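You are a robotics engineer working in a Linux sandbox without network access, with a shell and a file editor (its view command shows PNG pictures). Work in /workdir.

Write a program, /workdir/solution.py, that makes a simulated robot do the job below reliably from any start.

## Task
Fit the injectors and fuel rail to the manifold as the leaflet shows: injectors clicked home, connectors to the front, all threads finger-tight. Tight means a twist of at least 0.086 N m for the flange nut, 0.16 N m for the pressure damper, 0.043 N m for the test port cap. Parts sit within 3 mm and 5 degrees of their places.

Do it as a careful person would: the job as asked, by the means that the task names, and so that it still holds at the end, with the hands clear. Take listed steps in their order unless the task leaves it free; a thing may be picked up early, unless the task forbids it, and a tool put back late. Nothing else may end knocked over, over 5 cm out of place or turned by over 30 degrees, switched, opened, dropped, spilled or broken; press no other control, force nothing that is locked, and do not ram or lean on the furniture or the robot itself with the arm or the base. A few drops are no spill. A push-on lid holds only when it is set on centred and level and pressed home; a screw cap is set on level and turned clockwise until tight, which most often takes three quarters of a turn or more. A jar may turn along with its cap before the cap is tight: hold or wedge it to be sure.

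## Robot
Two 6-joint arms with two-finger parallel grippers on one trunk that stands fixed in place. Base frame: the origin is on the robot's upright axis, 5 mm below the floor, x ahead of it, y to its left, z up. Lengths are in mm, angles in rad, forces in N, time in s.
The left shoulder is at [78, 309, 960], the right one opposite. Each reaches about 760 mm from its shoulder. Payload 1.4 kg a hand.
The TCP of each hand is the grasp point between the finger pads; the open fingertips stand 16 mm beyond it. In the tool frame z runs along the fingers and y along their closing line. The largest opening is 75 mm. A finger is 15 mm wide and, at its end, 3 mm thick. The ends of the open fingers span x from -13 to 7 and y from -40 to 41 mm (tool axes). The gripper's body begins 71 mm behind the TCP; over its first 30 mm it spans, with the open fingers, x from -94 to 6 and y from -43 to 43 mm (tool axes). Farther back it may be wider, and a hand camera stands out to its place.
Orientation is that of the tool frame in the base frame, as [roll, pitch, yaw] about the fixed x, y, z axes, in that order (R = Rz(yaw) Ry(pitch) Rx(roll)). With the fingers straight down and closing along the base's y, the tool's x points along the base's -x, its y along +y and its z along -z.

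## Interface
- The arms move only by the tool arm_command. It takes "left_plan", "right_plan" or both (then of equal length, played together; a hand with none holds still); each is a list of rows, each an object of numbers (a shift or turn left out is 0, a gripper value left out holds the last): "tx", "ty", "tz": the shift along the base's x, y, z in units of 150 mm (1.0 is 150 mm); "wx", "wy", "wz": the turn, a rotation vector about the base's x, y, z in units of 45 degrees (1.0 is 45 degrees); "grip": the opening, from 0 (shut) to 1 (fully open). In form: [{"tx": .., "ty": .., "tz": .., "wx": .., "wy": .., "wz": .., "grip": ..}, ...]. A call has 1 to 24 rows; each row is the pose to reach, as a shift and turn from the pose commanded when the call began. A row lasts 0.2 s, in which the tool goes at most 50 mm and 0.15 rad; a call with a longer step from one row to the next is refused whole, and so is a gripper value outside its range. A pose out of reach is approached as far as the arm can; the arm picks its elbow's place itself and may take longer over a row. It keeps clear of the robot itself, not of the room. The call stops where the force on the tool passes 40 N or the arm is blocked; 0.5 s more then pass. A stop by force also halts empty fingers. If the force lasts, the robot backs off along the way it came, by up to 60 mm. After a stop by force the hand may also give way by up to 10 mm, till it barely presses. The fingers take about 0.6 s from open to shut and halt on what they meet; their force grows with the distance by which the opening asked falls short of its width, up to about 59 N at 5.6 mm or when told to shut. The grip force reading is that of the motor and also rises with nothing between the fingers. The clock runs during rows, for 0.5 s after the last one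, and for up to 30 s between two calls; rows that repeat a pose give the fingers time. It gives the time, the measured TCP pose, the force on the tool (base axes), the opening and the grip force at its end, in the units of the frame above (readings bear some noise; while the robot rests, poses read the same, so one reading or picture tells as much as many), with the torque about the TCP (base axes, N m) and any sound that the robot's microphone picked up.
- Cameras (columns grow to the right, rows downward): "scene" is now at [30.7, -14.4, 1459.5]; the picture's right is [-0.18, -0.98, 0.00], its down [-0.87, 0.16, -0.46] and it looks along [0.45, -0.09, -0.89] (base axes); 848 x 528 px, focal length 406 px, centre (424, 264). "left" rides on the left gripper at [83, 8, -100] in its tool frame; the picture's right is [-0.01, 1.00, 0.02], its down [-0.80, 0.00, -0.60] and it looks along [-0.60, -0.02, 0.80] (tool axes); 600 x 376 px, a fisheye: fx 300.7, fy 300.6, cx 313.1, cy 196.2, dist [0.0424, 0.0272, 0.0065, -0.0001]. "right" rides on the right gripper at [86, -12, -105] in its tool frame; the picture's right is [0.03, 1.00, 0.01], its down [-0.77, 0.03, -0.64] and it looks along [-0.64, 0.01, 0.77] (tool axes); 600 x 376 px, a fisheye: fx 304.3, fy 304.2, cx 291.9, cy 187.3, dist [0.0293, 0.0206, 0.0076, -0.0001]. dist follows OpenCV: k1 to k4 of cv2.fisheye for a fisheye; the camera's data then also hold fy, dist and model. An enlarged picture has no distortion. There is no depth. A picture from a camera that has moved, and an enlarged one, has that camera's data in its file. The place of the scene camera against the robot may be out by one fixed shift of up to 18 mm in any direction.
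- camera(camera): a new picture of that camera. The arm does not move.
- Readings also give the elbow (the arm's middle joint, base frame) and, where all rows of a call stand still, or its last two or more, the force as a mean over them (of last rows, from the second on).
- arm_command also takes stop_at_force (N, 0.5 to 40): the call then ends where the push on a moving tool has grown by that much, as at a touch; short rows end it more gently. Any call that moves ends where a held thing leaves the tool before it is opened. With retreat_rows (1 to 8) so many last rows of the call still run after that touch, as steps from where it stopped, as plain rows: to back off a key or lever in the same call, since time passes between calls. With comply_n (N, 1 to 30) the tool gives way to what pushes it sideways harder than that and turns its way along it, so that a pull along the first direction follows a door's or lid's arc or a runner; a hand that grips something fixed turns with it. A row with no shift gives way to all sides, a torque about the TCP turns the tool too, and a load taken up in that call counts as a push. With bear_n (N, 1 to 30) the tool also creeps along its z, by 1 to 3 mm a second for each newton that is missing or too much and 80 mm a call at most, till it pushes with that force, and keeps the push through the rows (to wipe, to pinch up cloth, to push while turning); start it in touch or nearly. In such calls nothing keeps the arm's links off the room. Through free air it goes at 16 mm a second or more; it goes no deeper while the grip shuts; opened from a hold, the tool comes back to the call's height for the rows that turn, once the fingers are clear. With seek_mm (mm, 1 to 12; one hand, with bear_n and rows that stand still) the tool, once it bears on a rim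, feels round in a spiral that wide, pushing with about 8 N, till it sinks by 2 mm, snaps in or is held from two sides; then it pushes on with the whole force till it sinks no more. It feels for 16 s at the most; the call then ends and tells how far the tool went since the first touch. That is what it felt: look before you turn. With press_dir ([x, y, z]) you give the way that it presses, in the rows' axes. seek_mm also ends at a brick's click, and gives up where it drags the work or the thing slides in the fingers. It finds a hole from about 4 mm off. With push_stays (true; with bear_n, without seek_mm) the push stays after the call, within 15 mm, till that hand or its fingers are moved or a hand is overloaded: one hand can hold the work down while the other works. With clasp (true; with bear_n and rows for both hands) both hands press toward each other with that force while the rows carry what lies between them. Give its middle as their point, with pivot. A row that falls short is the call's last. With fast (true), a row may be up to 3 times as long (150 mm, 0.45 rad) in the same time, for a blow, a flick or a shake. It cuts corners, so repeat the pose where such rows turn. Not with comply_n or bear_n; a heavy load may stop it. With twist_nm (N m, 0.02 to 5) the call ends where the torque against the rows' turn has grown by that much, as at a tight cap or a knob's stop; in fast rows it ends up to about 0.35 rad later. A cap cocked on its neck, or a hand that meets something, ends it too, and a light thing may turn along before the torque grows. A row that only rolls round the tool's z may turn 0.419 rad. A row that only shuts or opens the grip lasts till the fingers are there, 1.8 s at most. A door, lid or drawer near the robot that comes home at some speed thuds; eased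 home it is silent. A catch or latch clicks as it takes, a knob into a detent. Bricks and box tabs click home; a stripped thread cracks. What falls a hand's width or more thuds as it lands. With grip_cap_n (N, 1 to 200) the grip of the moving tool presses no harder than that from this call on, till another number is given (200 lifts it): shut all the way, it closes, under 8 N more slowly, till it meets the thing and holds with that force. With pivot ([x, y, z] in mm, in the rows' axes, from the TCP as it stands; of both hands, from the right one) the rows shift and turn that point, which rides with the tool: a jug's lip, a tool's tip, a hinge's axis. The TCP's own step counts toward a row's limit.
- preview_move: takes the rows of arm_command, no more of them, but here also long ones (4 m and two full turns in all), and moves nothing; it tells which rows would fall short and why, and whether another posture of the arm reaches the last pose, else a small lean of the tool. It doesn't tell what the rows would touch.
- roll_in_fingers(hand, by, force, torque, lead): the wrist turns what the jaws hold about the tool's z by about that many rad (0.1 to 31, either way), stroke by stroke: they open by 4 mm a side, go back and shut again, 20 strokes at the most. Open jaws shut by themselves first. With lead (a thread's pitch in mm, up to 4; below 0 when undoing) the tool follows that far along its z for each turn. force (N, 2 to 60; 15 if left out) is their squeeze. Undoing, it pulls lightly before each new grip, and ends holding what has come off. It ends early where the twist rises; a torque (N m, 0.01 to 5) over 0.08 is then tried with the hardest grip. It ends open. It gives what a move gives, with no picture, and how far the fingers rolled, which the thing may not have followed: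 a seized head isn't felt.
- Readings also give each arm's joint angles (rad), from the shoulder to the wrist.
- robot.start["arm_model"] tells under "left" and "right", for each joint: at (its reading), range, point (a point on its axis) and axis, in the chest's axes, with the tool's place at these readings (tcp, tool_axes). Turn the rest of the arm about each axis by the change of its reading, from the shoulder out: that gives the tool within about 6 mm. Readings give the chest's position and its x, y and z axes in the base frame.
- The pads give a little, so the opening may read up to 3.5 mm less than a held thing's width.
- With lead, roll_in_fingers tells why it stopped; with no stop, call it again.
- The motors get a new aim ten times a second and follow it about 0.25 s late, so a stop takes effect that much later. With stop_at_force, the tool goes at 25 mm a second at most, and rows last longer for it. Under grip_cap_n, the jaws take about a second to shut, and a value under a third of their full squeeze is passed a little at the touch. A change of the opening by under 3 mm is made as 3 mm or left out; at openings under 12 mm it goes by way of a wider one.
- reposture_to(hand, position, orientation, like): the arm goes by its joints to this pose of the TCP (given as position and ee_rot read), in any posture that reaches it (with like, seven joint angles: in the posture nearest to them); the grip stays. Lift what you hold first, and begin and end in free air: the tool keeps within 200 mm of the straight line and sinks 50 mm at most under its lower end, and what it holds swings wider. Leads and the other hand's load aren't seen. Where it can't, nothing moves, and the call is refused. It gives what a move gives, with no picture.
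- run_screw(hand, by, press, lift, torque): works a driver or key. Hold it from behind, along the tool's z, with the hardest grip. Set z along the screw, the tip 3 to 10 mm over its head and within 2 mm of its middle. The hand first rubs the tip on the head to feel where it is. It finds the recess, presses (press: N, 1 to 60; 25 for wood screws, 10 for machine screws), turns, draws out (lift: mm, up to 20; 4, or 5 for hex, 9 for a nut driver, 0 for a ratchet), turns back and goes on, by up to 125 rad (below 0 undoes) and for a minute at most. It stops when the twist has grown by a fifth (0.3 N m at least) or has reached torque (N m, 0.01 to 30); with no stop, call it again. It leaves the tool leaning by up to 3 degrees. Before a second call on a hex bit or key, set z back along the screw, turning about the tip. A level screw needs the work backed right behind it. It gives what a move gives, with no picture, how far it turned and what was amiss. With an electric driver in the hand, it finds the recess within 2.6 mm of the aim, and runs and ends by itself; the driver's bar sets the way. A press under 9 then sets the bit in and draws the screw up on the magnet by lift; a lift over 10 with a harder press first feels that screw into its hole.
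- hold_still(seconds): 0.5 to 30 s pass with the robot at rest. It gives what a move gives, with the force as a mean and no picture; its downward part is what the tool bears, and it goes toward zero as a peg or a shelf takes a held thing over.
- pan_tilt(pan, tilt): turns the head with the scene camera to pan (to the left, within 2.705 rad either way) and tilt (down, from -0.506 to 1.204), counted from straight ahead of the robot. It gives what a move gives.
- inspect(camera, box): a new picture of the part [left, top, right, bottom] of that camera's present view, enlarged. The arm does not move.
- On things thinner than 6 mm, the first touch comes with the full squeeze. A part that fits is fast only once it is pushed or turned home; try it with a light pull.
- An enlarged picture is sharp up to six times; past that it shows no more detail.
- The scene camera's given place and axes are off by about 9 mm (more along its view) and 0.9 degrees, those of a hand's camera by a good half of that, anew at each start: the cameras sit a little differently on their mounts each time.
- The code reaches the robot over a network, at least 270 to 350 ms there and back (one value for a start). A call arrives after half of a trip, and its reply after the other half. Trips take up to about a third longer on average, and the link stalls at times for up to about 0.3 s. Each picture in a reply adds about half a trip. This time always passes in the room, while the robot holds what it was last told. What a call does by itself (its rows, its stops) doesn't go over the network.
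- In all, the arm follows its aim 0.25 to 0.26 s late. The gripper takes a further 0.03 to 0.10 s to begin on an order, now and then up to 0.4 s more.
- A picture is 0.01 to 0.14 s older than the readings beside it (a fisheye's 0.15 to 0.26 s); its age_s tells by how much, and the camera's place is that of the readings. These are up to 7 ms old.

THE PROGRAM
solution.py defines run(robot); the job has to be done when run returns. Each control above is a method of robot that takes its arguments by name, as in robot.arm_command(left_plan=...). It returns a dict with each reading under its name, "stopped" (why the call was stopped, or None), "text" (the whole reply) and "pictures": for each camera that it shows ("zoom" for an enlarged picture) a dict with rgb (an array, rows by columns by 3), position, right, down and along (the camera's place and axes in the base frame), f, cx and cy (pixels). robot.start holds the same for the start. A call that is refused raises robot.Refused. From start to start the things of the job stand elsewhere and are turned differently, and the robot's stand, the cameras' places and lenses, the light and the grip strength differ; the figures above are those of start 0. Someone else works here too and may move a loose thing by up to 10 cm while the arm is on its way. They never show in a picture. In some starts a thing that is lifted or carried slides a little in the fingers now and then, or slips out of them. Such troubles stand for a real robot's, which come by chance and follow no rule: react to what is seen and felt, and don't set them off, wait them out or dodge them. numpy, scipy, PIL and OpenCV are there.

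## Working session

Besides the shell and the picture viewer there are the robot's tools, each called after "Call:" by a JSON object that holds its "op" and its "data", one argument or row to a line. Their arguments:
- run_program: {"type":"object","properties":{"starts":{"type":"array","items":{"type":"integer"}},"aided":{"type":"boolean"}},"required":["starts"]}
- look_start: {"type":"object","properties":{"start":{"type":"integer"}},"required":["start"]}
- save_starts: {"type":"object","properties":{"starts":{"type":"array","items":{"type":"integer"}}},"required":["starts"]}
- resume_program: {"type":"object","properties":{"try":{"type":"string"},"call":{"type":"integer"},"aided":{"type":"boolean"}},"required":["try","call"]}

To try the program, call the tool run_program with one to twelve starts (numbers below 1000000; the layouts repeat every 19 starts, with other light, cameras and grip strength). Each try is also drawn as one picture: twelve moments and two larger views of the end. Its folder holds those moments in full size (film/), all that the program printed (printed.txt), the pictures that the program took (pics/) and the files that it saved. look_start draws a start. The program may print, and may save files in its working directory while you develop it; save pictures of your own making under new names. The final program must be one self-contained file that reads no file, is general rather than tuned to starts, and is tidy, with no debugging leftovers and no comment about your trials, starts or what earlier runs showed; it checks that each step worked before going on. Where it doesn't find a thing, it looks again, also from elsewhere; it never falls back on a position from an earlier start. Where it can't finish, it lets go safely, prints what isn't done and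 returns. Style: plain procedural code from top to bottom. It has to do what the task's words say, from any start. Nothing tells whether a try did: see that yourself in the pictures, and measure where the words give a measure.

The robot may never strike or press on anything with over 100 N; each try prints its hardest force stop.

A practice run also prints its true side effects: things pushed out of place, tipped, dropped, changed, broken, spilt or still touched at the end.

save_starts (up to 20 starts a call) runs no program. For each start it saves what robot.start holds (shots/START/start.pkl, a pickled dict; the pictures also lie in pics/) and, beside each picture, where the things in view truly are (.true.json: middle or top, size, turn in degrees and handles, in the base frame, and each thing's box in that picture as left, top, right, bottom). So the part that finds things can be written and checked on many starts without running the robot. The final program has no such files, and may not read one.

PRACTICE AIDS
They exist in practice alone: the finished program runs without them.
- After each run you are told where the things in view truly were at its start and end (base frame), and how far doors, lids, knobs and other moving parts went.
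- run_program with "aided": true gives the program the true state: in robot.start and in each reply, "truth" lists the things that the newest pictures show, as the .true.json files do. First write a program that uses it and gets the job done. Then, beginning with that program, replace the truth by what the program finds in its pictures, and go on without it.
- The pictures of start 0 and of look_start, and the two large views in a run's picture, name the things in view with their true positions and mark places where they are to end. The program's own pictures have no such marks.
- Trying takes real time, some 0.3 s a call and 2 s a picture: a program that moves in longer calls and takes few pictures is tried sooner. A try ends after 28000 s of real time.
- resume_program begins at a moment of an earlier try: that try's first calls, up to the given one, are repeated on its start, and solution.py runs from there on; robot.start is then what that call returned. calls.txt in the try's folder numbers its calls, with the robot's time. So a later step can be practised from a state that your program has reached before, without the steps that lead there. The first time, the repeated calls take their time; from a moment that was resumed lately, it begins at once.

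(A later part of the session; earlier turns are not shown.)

Call:
{"op": "run_program", "data": {
  "starts": [300,301,302,303,304,305,306,307,308,309,310,311]
}}

```text
start 300: the program ran to its end; ended at 2119 s after 1084 calls; force stops 0; side effects: none; picture: runs/085_start300/film.png
truly, at the start (base frame, mm): injector seal middle [357.0, 390.0, 744.0], turned -3.0 degrees; injector seal middle [446.0, -245.0, 744.0], turned -148.0 degrees; injector seal middle [591.0, 235.0, 744.0], turned -1.0 degrees; fuel rail middle [295.0, 6.0, 767.0], turned -92.0 degrees; rail spacer middle [293.0, -226.0, 751.0], turned 136.0 degrees; orange injector middle [336.0, 252.0, 780.0], turned -162.0 degrees; orange injector middle [384.0, 251.0, 780.0], turned -174.0 degrees; orange injector middle [427.0, 249.0, 780.0], turned -156.0 degrees; orange injector middle [473.0, 310.0, 757.0], turned 1.0 degrees; flange nut middle [340.0, -334.0, 744.0], turned -50.0 degrees; pressure damper middle [309.0, -436.0, 757.0], turned 144.0 degrees; test port cap middle [412.0, -231.0, 747.0], turned 9.0 degrees
truly, at the end (base frame, mm): injector seal middle [385.0, 129.0, 792.0], turned -52.0 degrees; injector seal middle [377.0, -135.0, 793.0], turned -87.0 degrees; injector seal middle [382.0, 42.0, 792.0], turned -175.0 degrees; injector seal middle [380.0, -47.0, 793.0], turned -100.0 degrees; fuel rail middle [401.0, 12.0, 862.0], turned -92.0 degrees; rail spacer middle [417.0, -93.0, 855.0], turned -95.0 degrees; orange injector middle [377.0, 129.0, 816.0], turned -90.0 degrees; orange injector middle [374.0, 42.0, 816.0], turned -91.0 degrees; orange injector middle [372.0, -46.0, 816.0], turned -92.0 degrees; orange injector middle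 [369.0, -135.0, 816.0], turned -90.0 degrees; flange nut middle [417.0, -92.0, 879.0], turned 94.0 degrees; flange nut middle [422.0, 84.0, 879.0], turned -135.0 degrees; pressure damper middle [377.0, -139.0, 895.0], turned -62.0 degrees; test port cap middle [385.0, 127.0, 885.0], turned -170.0 degrees
Trouble: the seal does not go into its place
All parts are fitted.

start 301: the program ran to its end; ended at 1864 s after 1008 calls; force stops 0; side effects: none; picture: runs/085_start301/film.png
truly, at the start (base frame, mm): injector seal middle [415.0, 316.0, 753.0], turned -52.0 degrees; injector seal middle [656.0, 145.0, 753.0], turned 106.0 degrees; injector seal middle [628.0, 310.0, 753.0], turned 20.0 degrees; injector seal middle [389.0, -374.0, 753.0], turned 1.0 degrees; fuel rail middle [399.0, 13.0, 776.0], turned -90.0 degrees; rail spacer middle [613.0, -396.0, 760.0], turned -62.0 degrees; rail spacer middle [329.0, 9.0, 760.0], turned 176.0 degrees; orange injector middle [431.0, 261.0, 789.0], turned -160.0 degrees; orange injector middle [479.0, 262.0, 789.0], turned -172.0 degrees; orange injector middle [522.0, 261.0, 789.0], turned -154.0 degrees; orange injector middle [570.0, 262.0, 789.0], turned -168.0 degrees; flange nut middle [326.0, -323.0, 752.0], turned 59.0 degrees; flange nut middle [615.0, 180.0, 752.0], turned -11.0 degrees; pressure damper middle [429.0, -289.0, 766.0], turned 28.0 degrees; test port cap middle [542.0, -258.0, 755.0], turned -27.0 degrees
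truly, at the end (base frame, mm): injector seal middle [485.0, 140.0, 801.0], turned -92.0 degrees; injector seal middle [486.0, -36.0, 801.0], turned 91.0 degrees; injector seal middle [485.0, 52.0, 801.0], turned -9.0 degrees; injector seal middle [486.0, -124.0, 801.0], turned 1.0 degrees; fuel rail middle [505.0, 24.0, 871.0], turned -90.0 degrees; rail spacer middle [523.0, -80.0, 864.0], turned -32.0 degrees; rail spacer middle [522.0, 97.0, 864.0], turned -153.0 degrees; orange injector middle [476.0, 140.0, 824.0], turned -88.0 degrees; orange injector middle [477.0, 52.0, 824.0], turned -88.0 degrees; orange injector middle [477.0, -36.0, 824.0], turned -90.0 degrees; orange injector middle [478.0, -124.0, 824.0], turned -89.0 degrees; flange nut middle [524.0, -79.0, 887.0], turned -124.0 degrees; flange nut middle [523.0, 97.0, 887.0], turned 76.0 degrees; pressure damper middle [486.0, -128.0, 904.0], turned 107.0 degrees; test port cap middle [485.0, 138.0, 893.0], turned 93.0 degrees
All parts are fitted.

start 302: the program ran to its end; ended at 1748 s after 937 calls; force stops 0; side effects: none; picture: runs/085_start302/film.png
truly, at the start (base frame, mm): injector seal middle [703.0, -161.0, 750.0], turned 53.0 degrees; injector seal middle [120.0, -607.0, 750.0], turned -75.0 degrees; injector seal middle [272.0, -758.0, 750.0], turned -60.0 degrees; injector seal middle [431.0, -21.0, 750.0], turned 32.0 degrees; fuel rail middle [310.0, -279.0, 772.0], turned -129.0 degrees; rail spacer middle [280.0, -694.0, 756.0], turned 45.0 degrees; rail spacer middle [397.0, -525.0, 756.0], turned 51.0 degrees; orange injector middle [492.0, -108.0, 786.0], turned 161.0 degrees; orange injector middle [529.0, -138.0, 786.0], turned 149.0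 degrees; orange injector middle [563.0, -166.0, 786.0], turned 167.0 degrees; orange injector middle [600.0, -195.0, 786.0], turned 153.0 degrees; flange nut middle [582.0, -303.0, 749.0], turned 27.0 degrees; flange nut middle [129.0, -542.0, 749.0], turned 112.0 degrees; pressure damper middle [169.0, -459.0, 763.0], turned 125.0 degrees; test port cap middle [559.0, -30.0, 752.0], turned 70.0 degrees
truly, at the end (base frame, mm): injector seal middle [402.0, -304.0, 798.0], turned -37.0 degrees; injector seal middle [346.0, -372.0, 798.0], turned -114.0 degrees; injector seal middle [291.0, -440.0, 798.0], turned 150.0 degrees; injector seal middle [457.0, -235.0, 798.0], turned 141.0 degrees; fuel rail middle [398.0, -338.0, 867.0], turned -129.0 degrees; rail spacer middle [348.0, -431.0, 860.0], turned 85.0 degrees; rail spacer middle [458.0, -293.0, 860.0], turned 90.0 degrees; orange injector middle [450.0, -230.0, 821.0], turned -129.0 degrees; orange injector middle [395.0, -299.0, 821.0], turned -128.0 degrees; orange injector middle [340.0, -367.0, 821.0], turned -128.0 degrees; orange injector middle [284.0, -435.0, 821.0], turned -127.0 degrees; flange nut middle [459.0, -293.0, 884.0], turned 24.0 degrees; flange nut middle [348.0, -430.0, 884.0], turned -148.0 degrees; pressure damper middle [288.0, -444.0, 901.0], turned -88.0 degrees; test port cap middle [455.0, -237.0, 890.0], turned 110.0 degrees
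Trouble: the seal does not sit right
All parts are fitted.

start 303: the program ran to its end; ended at 2131 s after 1181 calls; force stops 0; side effects: none; picture: runs/085_start303/film.png
truly, at the start (base frame, mm): injector seal middle [390.0, -327.0, 736.0], turned 155.0 degrees; injector seal middle [389.0, 183.0, 736.0], turned -23.0 degrees; injector seal middle [716.0, -499.0, 736.0], turned 113.0 degrees; injector seal middle [498.0, 179.0, 736.0], turned 81.0 degrees; fuel rail middle [441.0, -137.0, 759.0], turned -89.0 degrees; rail spacer middle [379.0, -185.0, 743.0], turned -95.0 degrees; rail spacer middle [430.0, -444.0, 743.0], turned -68.0 degrees; orange injector middle [426.0, 104.0, 742.0], turned -179.0 degrees; orange injector middle [518.0, 112.0, 772.0], turned -171.0 degrees; orange injector middle [562.0, 112.0, 772.0], turned -153.0 degrees; orange injector middle [610.0, 114.0, 772.0], turned -167.0 degrees; flange nut middle [484.0, 243.0, 736.0], turned 23.0 degrees; flange nut middle [697.0, 261.0, 736.0], turned -33.0 degrees; pressure damper middle [681.0, -170.0, 749.0], turned -99.0 degrees; test port cap middle [478.0, -400.0, 738.0], turned -95.0 degrees
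truly, at the end (base frame, mm): injector seal middle [529.0, -185.0, 784.0], turned -95.0 degrees; injector seal middle [526.0, -9.0, 784.0], turned -2.0 degrees; injector seal middle [530.0, -272.0, 784.0], turned 145.0 degrees; injector seal middle [527.0, -97.0, 784.0], turned 64.0 degrees; fuel rail middle [547.0, -125.0, 854.0], turned -89.0 degrees; rail spacer middle [565.0, -52.0, 847.0], turned -26.0 degrees; rail spacer middle [567.0, -229.0, 847.0], turned -39.0 degrees; orange injector middle [522.0, -273.0, 807.0], turned -89.0 degrees; orange injector middle [519.0, -97.0, 807.0], turned -89.0 degrees; orange injector middle [517.0, -9.0, 807.0], turned -89.0 degrees; orange injector middle [520.0, -185.0, 807.0], turned -87.0 degrees; flange nut middle [564.0, -52.0, 870.0], turned 66.0 degrees; flange nut middle [567.0, -228.0, 870.0], turned -72.0 degrees; pressure damper middle [530.0, -277.0, 887.0], turned -58.0 degrees; test port cap middle [525.0, -11.0, 876.0], turned -14.0 degrees
Trouble: the hand was stopped short of the seal
Trouble: the seal does not sit right
All parts are fitted.

start 304: the program ran to its end; ended at 2167 s after 1140 calls; force stops 0; side effects: none; picture: runs/085_start304/film.png
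truly, at the start (base frame, mm): injector seal middle [549.0, -347.0, 751.0], turned -7.0 degrees; injector seal middle [390.0, -427.0, 751.0], turned 133.0 degrees; injector seal middle [348.0, 160.0, 751.0], turned -17.0 degrees; injector seal middle [418.0, 372.0, 751.0], turned -152.0 degrees; fuel rail middle [432.0, -40.0, 774.0], turned -86.0 degrees; rail spacer middle [597.0, -385.0, 758.0], turned 137.0 degrees; orange injector middle [449.0, 209.0, 787.0], turned -156.0 degrees; orange injector middle [497.0, 212.0, 787.0], turned -168.0 degrees; orange injector middle [540.0, 214.0, 787.0], turned -150.0 degrees; orange injector middle [588.0, 218.0, 787.0], turned -164.0 degrees; flange nut middle [486.0, 303.0, 751.0], turned -73.0 degrees; flange nut middle [560.0, -289.0, 751.0], turned 144.0 degrees; pressure damper middle [678.0, -424.0, 764.0], turned -84.0 degrees; test port cap middle [569.0, 342.0, 753.0], turned 171.0 degrees
truly, at the end (base frame, mm): injector seal middle [522.0, -84.0, 799.0], turned 31.0 degrees; injector seal middle [516.0, 4.0, 799.0], turned -44.0 degrees; injector seal middle [510.0, 92.0, 799.0], turned -145.0 degrees; fuel rail middle [537.0, -24.0, 869.0], turned -86.0 degrees; rail spacer middle [551.0, 50.0, 862.0], turned -86.0 degrees; rail spacer middle [562.0, -126.0, 862.0], turned 167.0 degrees; orange injector middle [507.0, 3.0, 822.0], turned -87.0 degrees; orange injector middle [513.0, -85.0, 822.0], turned -84.0 degrees; orange injector middle [502.0, 91.0, 822.0], turned -86.0 degrees; orange injector middle [519.0, -172.0, 822.0], turned -87.0 degrees; flange nut middle [551.0, 50.0, 885.0], turned 9.0 degrees; flange nut middle [562.0, -125.0, 885.0], turned -118.0 degrees; pressure damper middle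 [527.0, -176.0, 902.0], turned 2.0 degrees; test port cap middle [510.0, 89.0, 891.0], turned -158.0 degrees
All parts are fitted.

start 305: the program ran to its end; ended at 1787 s after 988 calls; force stops 1, the hardest at 40 N; side effects: none; picture: runs/085_start305/film.png
truly, at the start (base frame, mm): injector seal middle [436.0, -148.0, 745.0], turned -172.0 degrees; injector seal middle [651.0, -125.0, 745.0], turned -173.0 degrees; injector seal middle [264.0, -486.0, 745.0], turned -64.0 degrees; injector seal middle [689.0, -3.0, 745.0], turned 76.0 degrees; fuel rail middle [386.0, -313.0, 767.0], turned -134.0 degrees; rail spacer middle [182.0, -569.0, 751.0], turned 85.0 degrees; rail spacer middle [340.0, -275.0, 751.0], turned -21.0 degrees; orange injector middle [582.0, -159.0, 781.0], turned 156.0 degrees; orange injector middle [617.0, -192.0, 781.0], turned 144.0 degrees; orange injector middle [647.0, -222.0, 781.0], turned 162.0 degrees; orange injector middle [682.0, -255.0, 781.0], turned 148.0 degrees; flange nut middle [509.0, -121.0, 744.0], turned -77.0 degrees; pressure damper middle [331.0, -582.0, 757.0], turned -37.0 degrees; test port cap middle [449.0, -540.0, 747.0], turned -110.0 degrees
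truly, at the end (base frame, mm): injector seal middle [414.0, -409.0, 793.0], turned -23.0 degrees; injector seal middle [475.0, -345.0, 793.0], turned 177.0 degrees; injector seal middle [352.0, -471.0, 793.0], turned -124.0 degrees; injector seal middle [536.0, -282.0, 793.0], turned 72.0 degrees; fuel rail middle [468.0, -380.0, 862.0], turned -134.0 degrees; rail spacer middle [410.0, -466.0, 855.0], turned 144.0 degrees; rail spacer middle [532.0, -341.0, 855.0], turned -121.0 degrees; orange injector middle [530.0, -276.0, 816.0], turned -133.0 degrees; orange injector middle [407.0, -403.0, 816.0], turned -132.0 degrees; orange injector middle [469.0, -340.0, 816.0], turned -132.0 degrees; orange injector middle [346.0, -466.0, 816.0], turned -133.0 degrees; flange nut middle [533.0, -340.0, 879.0], turned -26.0 degrees; flange nut middle [410.0, -466.0, 879.0], turned -139.0 degrees; pressure damper middle [349.0, -475.0, 896.0], turned 66.0 degrees; test port cap middle [534.0, -284.0, 885.0], turned 39.0 degrees
Trouble: the seal does not sit right
All parts are fitted.

start 306: the program ran to its end; ended at 2032 s after 1116 calls; force stops 0; side effects: none; picture: runs/085_start306/film.png
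truly, at the start (base frame, mm): injector seal middle [504.0, 194.0, 738.0], turned 0.0 degrees; injector seal middle [323.0, -443.0, 738.0], turned -85.0 degrees; injector seal middle [317.0, -249.0, 738.0], turned -5.0 degrees; injector seal middle [697.0, 116.0, 738.0], turned -57.0 degrees; fuel rail middle [398.0, -132.0, 760.0], turned -97.0 degrees; rail spacer middle [362.0, -502.0, 744.0], turned 119.0 degrees; rail spacer middle [493.0, -368.0, 744.0], turned 19.0 degrees; orange injector middle [406.0, 130.0, 741.0], turned -132.0 degrees; orange injector middle [507.0, 105.0, 774.0], turned -179.0 degrees; orange injector middle [550.0, 99.0, 774.0], turned -161.0 degrees; orange injector middle [598.0, 94.0, 774.0], turned -175.0 degrees; flange nut middle [543.0, 240.0, 737.0], turned 86.0 degrees; flange nut middle [495.0, -515.0, 737.0], turned 12.0 degrees; pressure damper middle [367.0, -366.0, 751.0], turned -75.0 degrees; test port cap middle [456.0, 207.0, 740.0], turned 55.0 degrees
truly, at the end (base frame, mm): injector seal middle [498.0, -16.0, 786.0], turned -21.0 degrees; injector seal middle [467.0, -279.0, 786.0], turned -164.0 degrees; injector seal middle [478.0, -191.0, 786.0], turned -6.0 degrees; injector seal middle [488.0, -104.0, 786.0], turned -87.0 degrees; fuel rail middle [504.0, -134.0, 855.0], turned -97.0 degrees; rail spacer middle [511.0, -240.0, 848.0], turned 158.0 degrees; rail spacer middle [530.0, -65.0, 848.0], turned 50.0 degrees; orange injector middle [459.0, -278.0, 809.0], turned -97.0 degrees; orange injector middle [490.0, -15.0, 809.0], turned -97.0 degrees; orange injector middle [480.0, -103.0, 809.0], turned -96.0 degrees; orange injector middle [469.0, -190.0, 809.0], turned -96.0 degrees; flange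 nut middle [531.0, -64.0, 872.0], turned 118.0 degrees; flange nut middle [510.0, -239.0, 872.0], turned 126.0 degrees; pressure damper middle [466.0, -282.0, 889.0], turned 33.0 degrees; test port cap middle [498.0, -18.0, 878.0], turned 95.0 degrees
Trouble: the seal does not sit right
Trouble: the arm was stopped on its way
Trouble: the rail is not between the fingers
All parts are fitted.

start 307: the program ran to its end; ended at 2263 s after 1215 calls; force stops 0; side effects: none; picture: runs/085_start307/film.png
truly, at the start (base frame, mm): injector seal middle [484.0, -213.0, 740.0], turned 88.0 degrees; injector seal middle [602.0, 254.0, 740.0], turned -10.0 degrees; injector seal middle [421.0, 415.0, 740.0], turned -143.0 degrees; injector seal middle [454.0, -291.0, 740.0], turned -98.0 degrees; fuel rail middle [378.0, 51.0, 762.0], turned -86.0 degrees; rail spacer middle [638.0, -45.0, 746.0], turned -128.0 degrees; rail spacer middle [452.0, -189.0, 746.0], turned 179.0 degrees; orange injector middle [394.0, 300.0, 776.0], turned -156.0 degrees; orange injector middle [441.0, 304.0, 776.0], turned -168.0 degrees; orange injector middle [485.0, 306.0, 776.0], turned -150.0 degrees; orange injector middle [532.0, 310.0, 776.0], turned -164.0 degrees; flange nut middle [598.0, 325.0, 739.0], turned -94.0 degrees; flange nut middle [564.0, 417.0, 739.0], turned 171.0 degrees; pressure damper middle [350.0, -276.0, 753.0], turned 172.0 degrees; test port cap middle [332.0, -125.0, 742.0], turned 165.0 degrees
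truly, at the end (base frame, mm): injector seal middle [467.0, 8.0, 788.0], turned -94.0 degrees; injector seal middle [461.0, 95.0, 788.0], turned -32.0 degrees; injector seal middle [455.0, 183.0, 788.0], turned -144.0 degrees; injector seal middle [474.0, -80.0, 788.0], turned -69.0 degrees; fuel rail middle [482.0, 68.0, 857.0], turned -86.0 degrees; rail spacer middle [509.0, -33.0, 850.0], turned -130.0 degrees; rail spacer middle [496.0, 142.0, 850.0], turned -141.0 degrees; orange injector middle [447.0, 183.0, 811.0], turned -85.0 degrees; orange injector middle [465.0, -80.0, 811.0], turned -86.0 degrees; orange injector middle [453.0, 95.0, 811.0], turned -86.0 degrees; orange injector middle [459.0, 7.0, 811.0], turned -84.0 degrees; flange nut middle [508.0, -33.0, 874.0], turned -61.0 degrees; flange nut middle [496.0, 142.0, 874.0], turned -163.0 degrees; pressure damper middle [473.0, -84.0, 891.0], turned 105.0 degrees; test port cap middle [455.0, 181.0, 880.0], turned -144.0 degrees
Trouble: the seal does not sit right
Trouble: the rail is not between the fingers
Trouble: the arm was stopped on its way
Trouble: the damper is not between the fingers
Trouble: the damper is no longer where it was
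Trouble: the arm was stopped on its way
Trouble: the damper is not between the fingers
All parts are fitted.

start 308: the program ran to its end; ended at 1942 s after 1022 calls; force stops 0; side effects: none; picture: runs/085_start308/film.png
truly, at the start (base frame, mm): injector seal middle [435.0, -188.0, 749.0], turned -23.0 degrees; injector seal middle [370.0, -321.0, 749.0], turned 144.0 degrees; injector seal middle [607.0, 305.0, 749.0], turned -89.0 degrees; injector seal middle [453.0, -264.0, 749.0], turned 109.0 degrees; fuel rail middle [331.0, 51.0, 771.0], turned -91.0 degrees; rail spacer middle [620.0, -113.0, 755.0], turned -72.0 degrees; orange injector middle [367.0, 297.0, 785.0], turned -161.0 degrees; orange injector middle [415.0, 297.0, 785.0], turned -173.0 degrees; orange injector middle [458.0, 296.0, 785.0], turned -155.0 degrees; orange injector middle [506.0, 296.0, 785.0], turned -169.0 degrees; flange nut middle [568.0, 496.0, 748.0], turned 116.0 degrees; flange nut middle [359.0, 474.0, 748.0], turned -111.0 degrees; pressure damper middle [566.0, -135.0, 761.0], turned -78.0 degrees; test port cap middle [388.0, 456.0, 751.0], turned -155.0 degrees
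truly, at the end (base frame, mm): injector seal middle [418.0, 88.0, 797.0], turned 16.0 degrees; injector seal middle [416.0, -88.0, 797.0], turned -145.0 degrees; injector seal middle [419.0, 176.0, 797.0], turned -69.0 degrees; injector seal middle [417.0, 0.0, 797.0], turned -31.0 degrees; fuel rail middle [436.0, 59.0, 866.0], turned -91.0 degrees; rail spacer middle [454.0, -44.0, 859.0], turned -76.0 degrees; rail spacer middle [457.0, 132.0, 859.0], turned -43.0 degrees; orange injector middle [409.0, 88.0, 820.0], turned -90.0 degrees; orange injector middle [410.0, 176.0, 820.0], turned -90.0 degrees; orange injector middle [407.0, -88.0, 820.0], turned -90.0 degrees; orange injector middle [408.0, 0.0, 820.0], turned -88.0 degrees; flange nut middle [454.0, -44.0, 883.0], turned 112.0 degrees; flange nut middle [456.0, 132.0, 883.0], turned -78.0 degrees; pressure damper middle [415.0, -92.0, 900.0], turned 59.0 degrees; test port cap middle [418.0, 174.0, 889.0], turned -102.0 degrees
Trouble: the seal does not sit right
Trouble: the injector is not between the fingers
Trouble: the damper is no longer where it was
All parts are fitted.

start 309: the program ran to its end; ended at 1731 s after 918 calls; force stops 0; side effects: none; picture: runs/085_start309/film.png
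truly, at the start (base frame, mm): injector seal middle [240.0, 166.0, 747.0], turned -115.0 degrees; injector seal middle [493.0, -232.0, 747.0], turned -37.0 degrees; injector seal middle [320.0, 494.0, 747.0], turned -32.0 degrees; injector seal middle [265.0, 35.0, 747.0], turned -7.0 degrees; fuel rail middle [341.0, 11.0, 770.0], turned -86.0 degrees; rail spacer middle [295.0, -182.0, 754.0], turned -71.0 degrees; rail spacer middle [675.0, -262.0, 754.0], turned 133.0 degrees; orange injector middle [356.0, 260.0, 783.0], turned -156.0 degrees; orange injector middle [403.0, 264.0, 783.0], turned -168.0 degrees; orange injector middle [446.0, 267.0, 783.0], turned -150.0 degrees; orange injector middle [494.0, 271.0, 783.0], turned -164.0 degrees; flange nut middle [466.0, 340.0, 747.0], turned 105.0 degrees; flange nut middle [427.0, -222.0, 747.0], turned 160.0 degrees; pressure damper middle [572.0, -277.0, 760.0], turned 55.0 degrees; test port cap middle [363.0, -365.0, 749.0], turned -59.0 degrees
truly, at the end (base frame, mm): injector seal middle [425.0, 56.0, 795.0], turned -164.0 degrees; injector seal middle [439.0, -120.0, 795.0], turned -16.0 degrees; injector seal middle [418.0, 144.0, 795.0], turned -90.0 degrees; injector seal middle [431.0, -32.0, 795.0], turned 24.0 degrees; fuel rail middle [446.0, 29.0, 865.0], turned -86.0 degrees; rail spacer middle [473.0, -73.0, 858.0], turned 161.0 degrees; orange injector middle [416.0, 56.0, 818.0], turned -86.0 degrees; orange injector middle [409.0, 143.0, 818.0], turned -85.0 degrees; orange injector middle [423.0, -32.0, 818.0], turned -86.0 degrees; orange injector middle [430.0, -120.0, 818.0], turned -86.0 degrees; flange nut middle [459.0, 103.0, 881.0], turned 164.0 degrees; flange nut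 middle [473.0, -72.0, 881.0], turned -89.0 degrees; pressure damper middle [438.0, -124.0, 898.0], turned 96.0 degrees; test port cap middle [418.0, 142.0, 887.0], turned -102.0 degrees
All parts are fitted.

start 310: the program ran to its end; ended at 1836 s after 956 calls; force stops 0; side effects: none; picture: runs/085_start310/film.png
truly, at the start (base frame, mm): injector seal middle [301.0, -426.0, 744.0], turned -5.0 degrees; injector seal middle [328.0, -563.0, 744.0], turned -116.0 degrees; injector seal middle [376.0, -508.0, 744.0], turned -22.0 degrees; injector seal middle [439.0, 296.0, 744.0], turned 175.0 degrees; fuel rail middle [378.0, -165.0, 766.0], turned -94.0 degrees; rail spacer middle [504.0, -391.0, 750.0], turned 67.0 degrees; rail spacer middle [638.0, 38.0, 750.0], turned -120.0 degrees; orange injector middle [426.0, 80.0, 780.0], turned -164.0 degrees; orange injector middle [474.0, 77.0, 780.0], turned -176.0 degrees; orange injector middle [517.0, 74.0, 780.0], turned -158.0 degrees; orange injector middle [565.0, 72.0, 780.0], turned -172.0 degrees; flange nut middle [308.0, -181.0, 743.0], turned 100.0 degrees; flange nut middle [700.0, -540.0, 743.0], turned -102.0 degrees; pressure damper middle [600.0, -272.0, 756.0], turned -59.0 degrees; test port cap middle [642.0, -258.0, 746.0], turned 147.0 degrees
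truly, at the end (base frame, mm): injector seal middle [466.0, -132.0, 792.0], turned -96.0 degrees; injector seal middle [456.0, -307.0, 792.0], turned 104.0 degrees; injector seal middle [461.0, -220.0, 792.0], turned 98.0 degrees; injector seal middle [472.0, -44.0, 792.0], turned 115.0 degrees; fuel rail middle [484.0, -162.0, 861.0], turned -94.0 degrees; rail spacer middle [497.0, -266.0, 854.0], turned 48.0 degrees; rail spacer middle [508.0, -91.0, 854.0], turned -169.0 degrees; orange injector middle [463.0, -44.0, 815.0], turned -92.0 degrees; orange injector middle [453.0, -219.0, 815.0], turned -92.0 degrees; orange injector middle [458.0, -131.0, 815.0], turned -94.0 degrees; orange injector middle [447.0, -307.0, 815.0], turned -92.0 degrees; flange nut middle [507.0, -90.0, 878.0], turned -116.0 degrees; flange nut middle [496.0, -266.0, 878.0], turned -16.0 degrees; pressure damper middle [455.0, -312.0, 895.0], turned 6.0 degrees; test port cap middle [471.0, -46.0, 884.0], turned -143.0 degrees
Trouble: the injector is not between the fingers
Trouble: the spacer is no longer where it was
All parts are fitted.

start 311: the program ran to its end; ended at 1766 s after 975 calls; force stops 0; side effects: none; picture: runs/085_start311/film.png
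truly, at the start (base frame, mm): injector seal middle [328.0, 380.0, 748.0], turned 106.0 degrees; injector seal middle [626.0, -213.0, 748.0], turned 153.0 degrees; injector seal middle [301.0, -44.0, 748.0], turned -58.0 degrees; injector seal middle [302.0, 285.0, 748.0], turned 14.0 degrees; fuel rail middle [360.0, -16.0, 771.0], turned -92.0 degrees; rail spacer middle [390.0, -446.0, 755.0], turned -64.0 degrees; rail spacer middle [465.0, -428.0, 755.0], turned 104.0 degrees; orange injector middle [402.0, 230.0, 784.0], turned -162.0 degrees; orange injector middle [450.0, 229.0, 784.0], turned -174.0 degrees; orange injector middle [493.0, 226.0, 784.0], turned -156.0 degrees; orange injector middle [541.0, 225.0, 784.0], turned -170.0 degrees; flange nut middle [408.0, 379.0, 747.0], turned -108.0 degrees; flange nut middle [721.0, 115.0, 747.0], turned 28.0 degrees; pressure damper middle [431.0, -234.0, 761.0], turned 65.0 degrees; test port cap middle [486.0, -363.0, 750.0], turned 38.0 degrees; leaflet middle [788.0, -143.0, 875.0], turned -98.0 degrees
truly, at the end (base frame, mm): injector seal middle [451.0, 107.0, 796.0], turned -96.0 degrees; injector seal middle [442.0, -156.0, 796.0], turned 161.0 degrees; injector seal middle [445.0, -69.0, 796.0], turned -88.0 degrees; injector seal middle [447.0, 20.0, 796.0], turned -135.0 degrees; fuel rail middle [466.0, -10.0, 866.0], turned -92.0 degrees; rail spacer middle [480.0, -114.0, 859.0], turned -13.0 degrees; orange injector middle [436.0, -68.0, 819.0], turned -93.0 degrees; orange injector middle [442.0, 107.0, 819.0], turned -91.0 degrees; orange injector middle [439.0, 20.0, 819.0], turned -92.0 degrees; orange injector middle [433.0, -156.0, 819.0], turned -92.0 degrees; flange nut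 middle [487.0, 62.0, 882.0], turned -113.0 degrees; flange nut middle [481.0, -114.0, 882.0], turned 154.0 degrees; pressure damper middle [441.0, -161.0, 899.0], turned -145.0 degrees; test port cap middle [450.0, 105.0, 888.0], turned -133.0 degrees
All parts are fitted.
```

```bash
cd /workdir; cmp solution.py dev/final_v7.py && echo same; grep -nE "DEBUG|truth|open\(|imread|pickle|import " solution.py; for p in "not between the fingers" "seal does not" "stopped short" "All parts are fitted"; do echo "$p: tries $(grep -l "$p" runs/08[45]_*/printed.txt | wc -l), times $(cat runs/08[45]_*/printed.txt | grep -c "$p")"; done
```

```text
same
6:from types import SimpleNamespace
8:import cv2
9:import numpy as np
10:from numpy.linalg import inv, norm
11:from scipy.sparse import csr_matrix
12:from scipy.sparse.csgraph import dijkstra
13:from scipy.spatial import ConvexHull, KDTree
14:from scipy.spatial.transform import Rotation
not between the fingers: tries 6, times 8
seal does not: tries 12, times 13
stopped short: tries 2, times 2
All parts are fitted: tries 24, times 24
```

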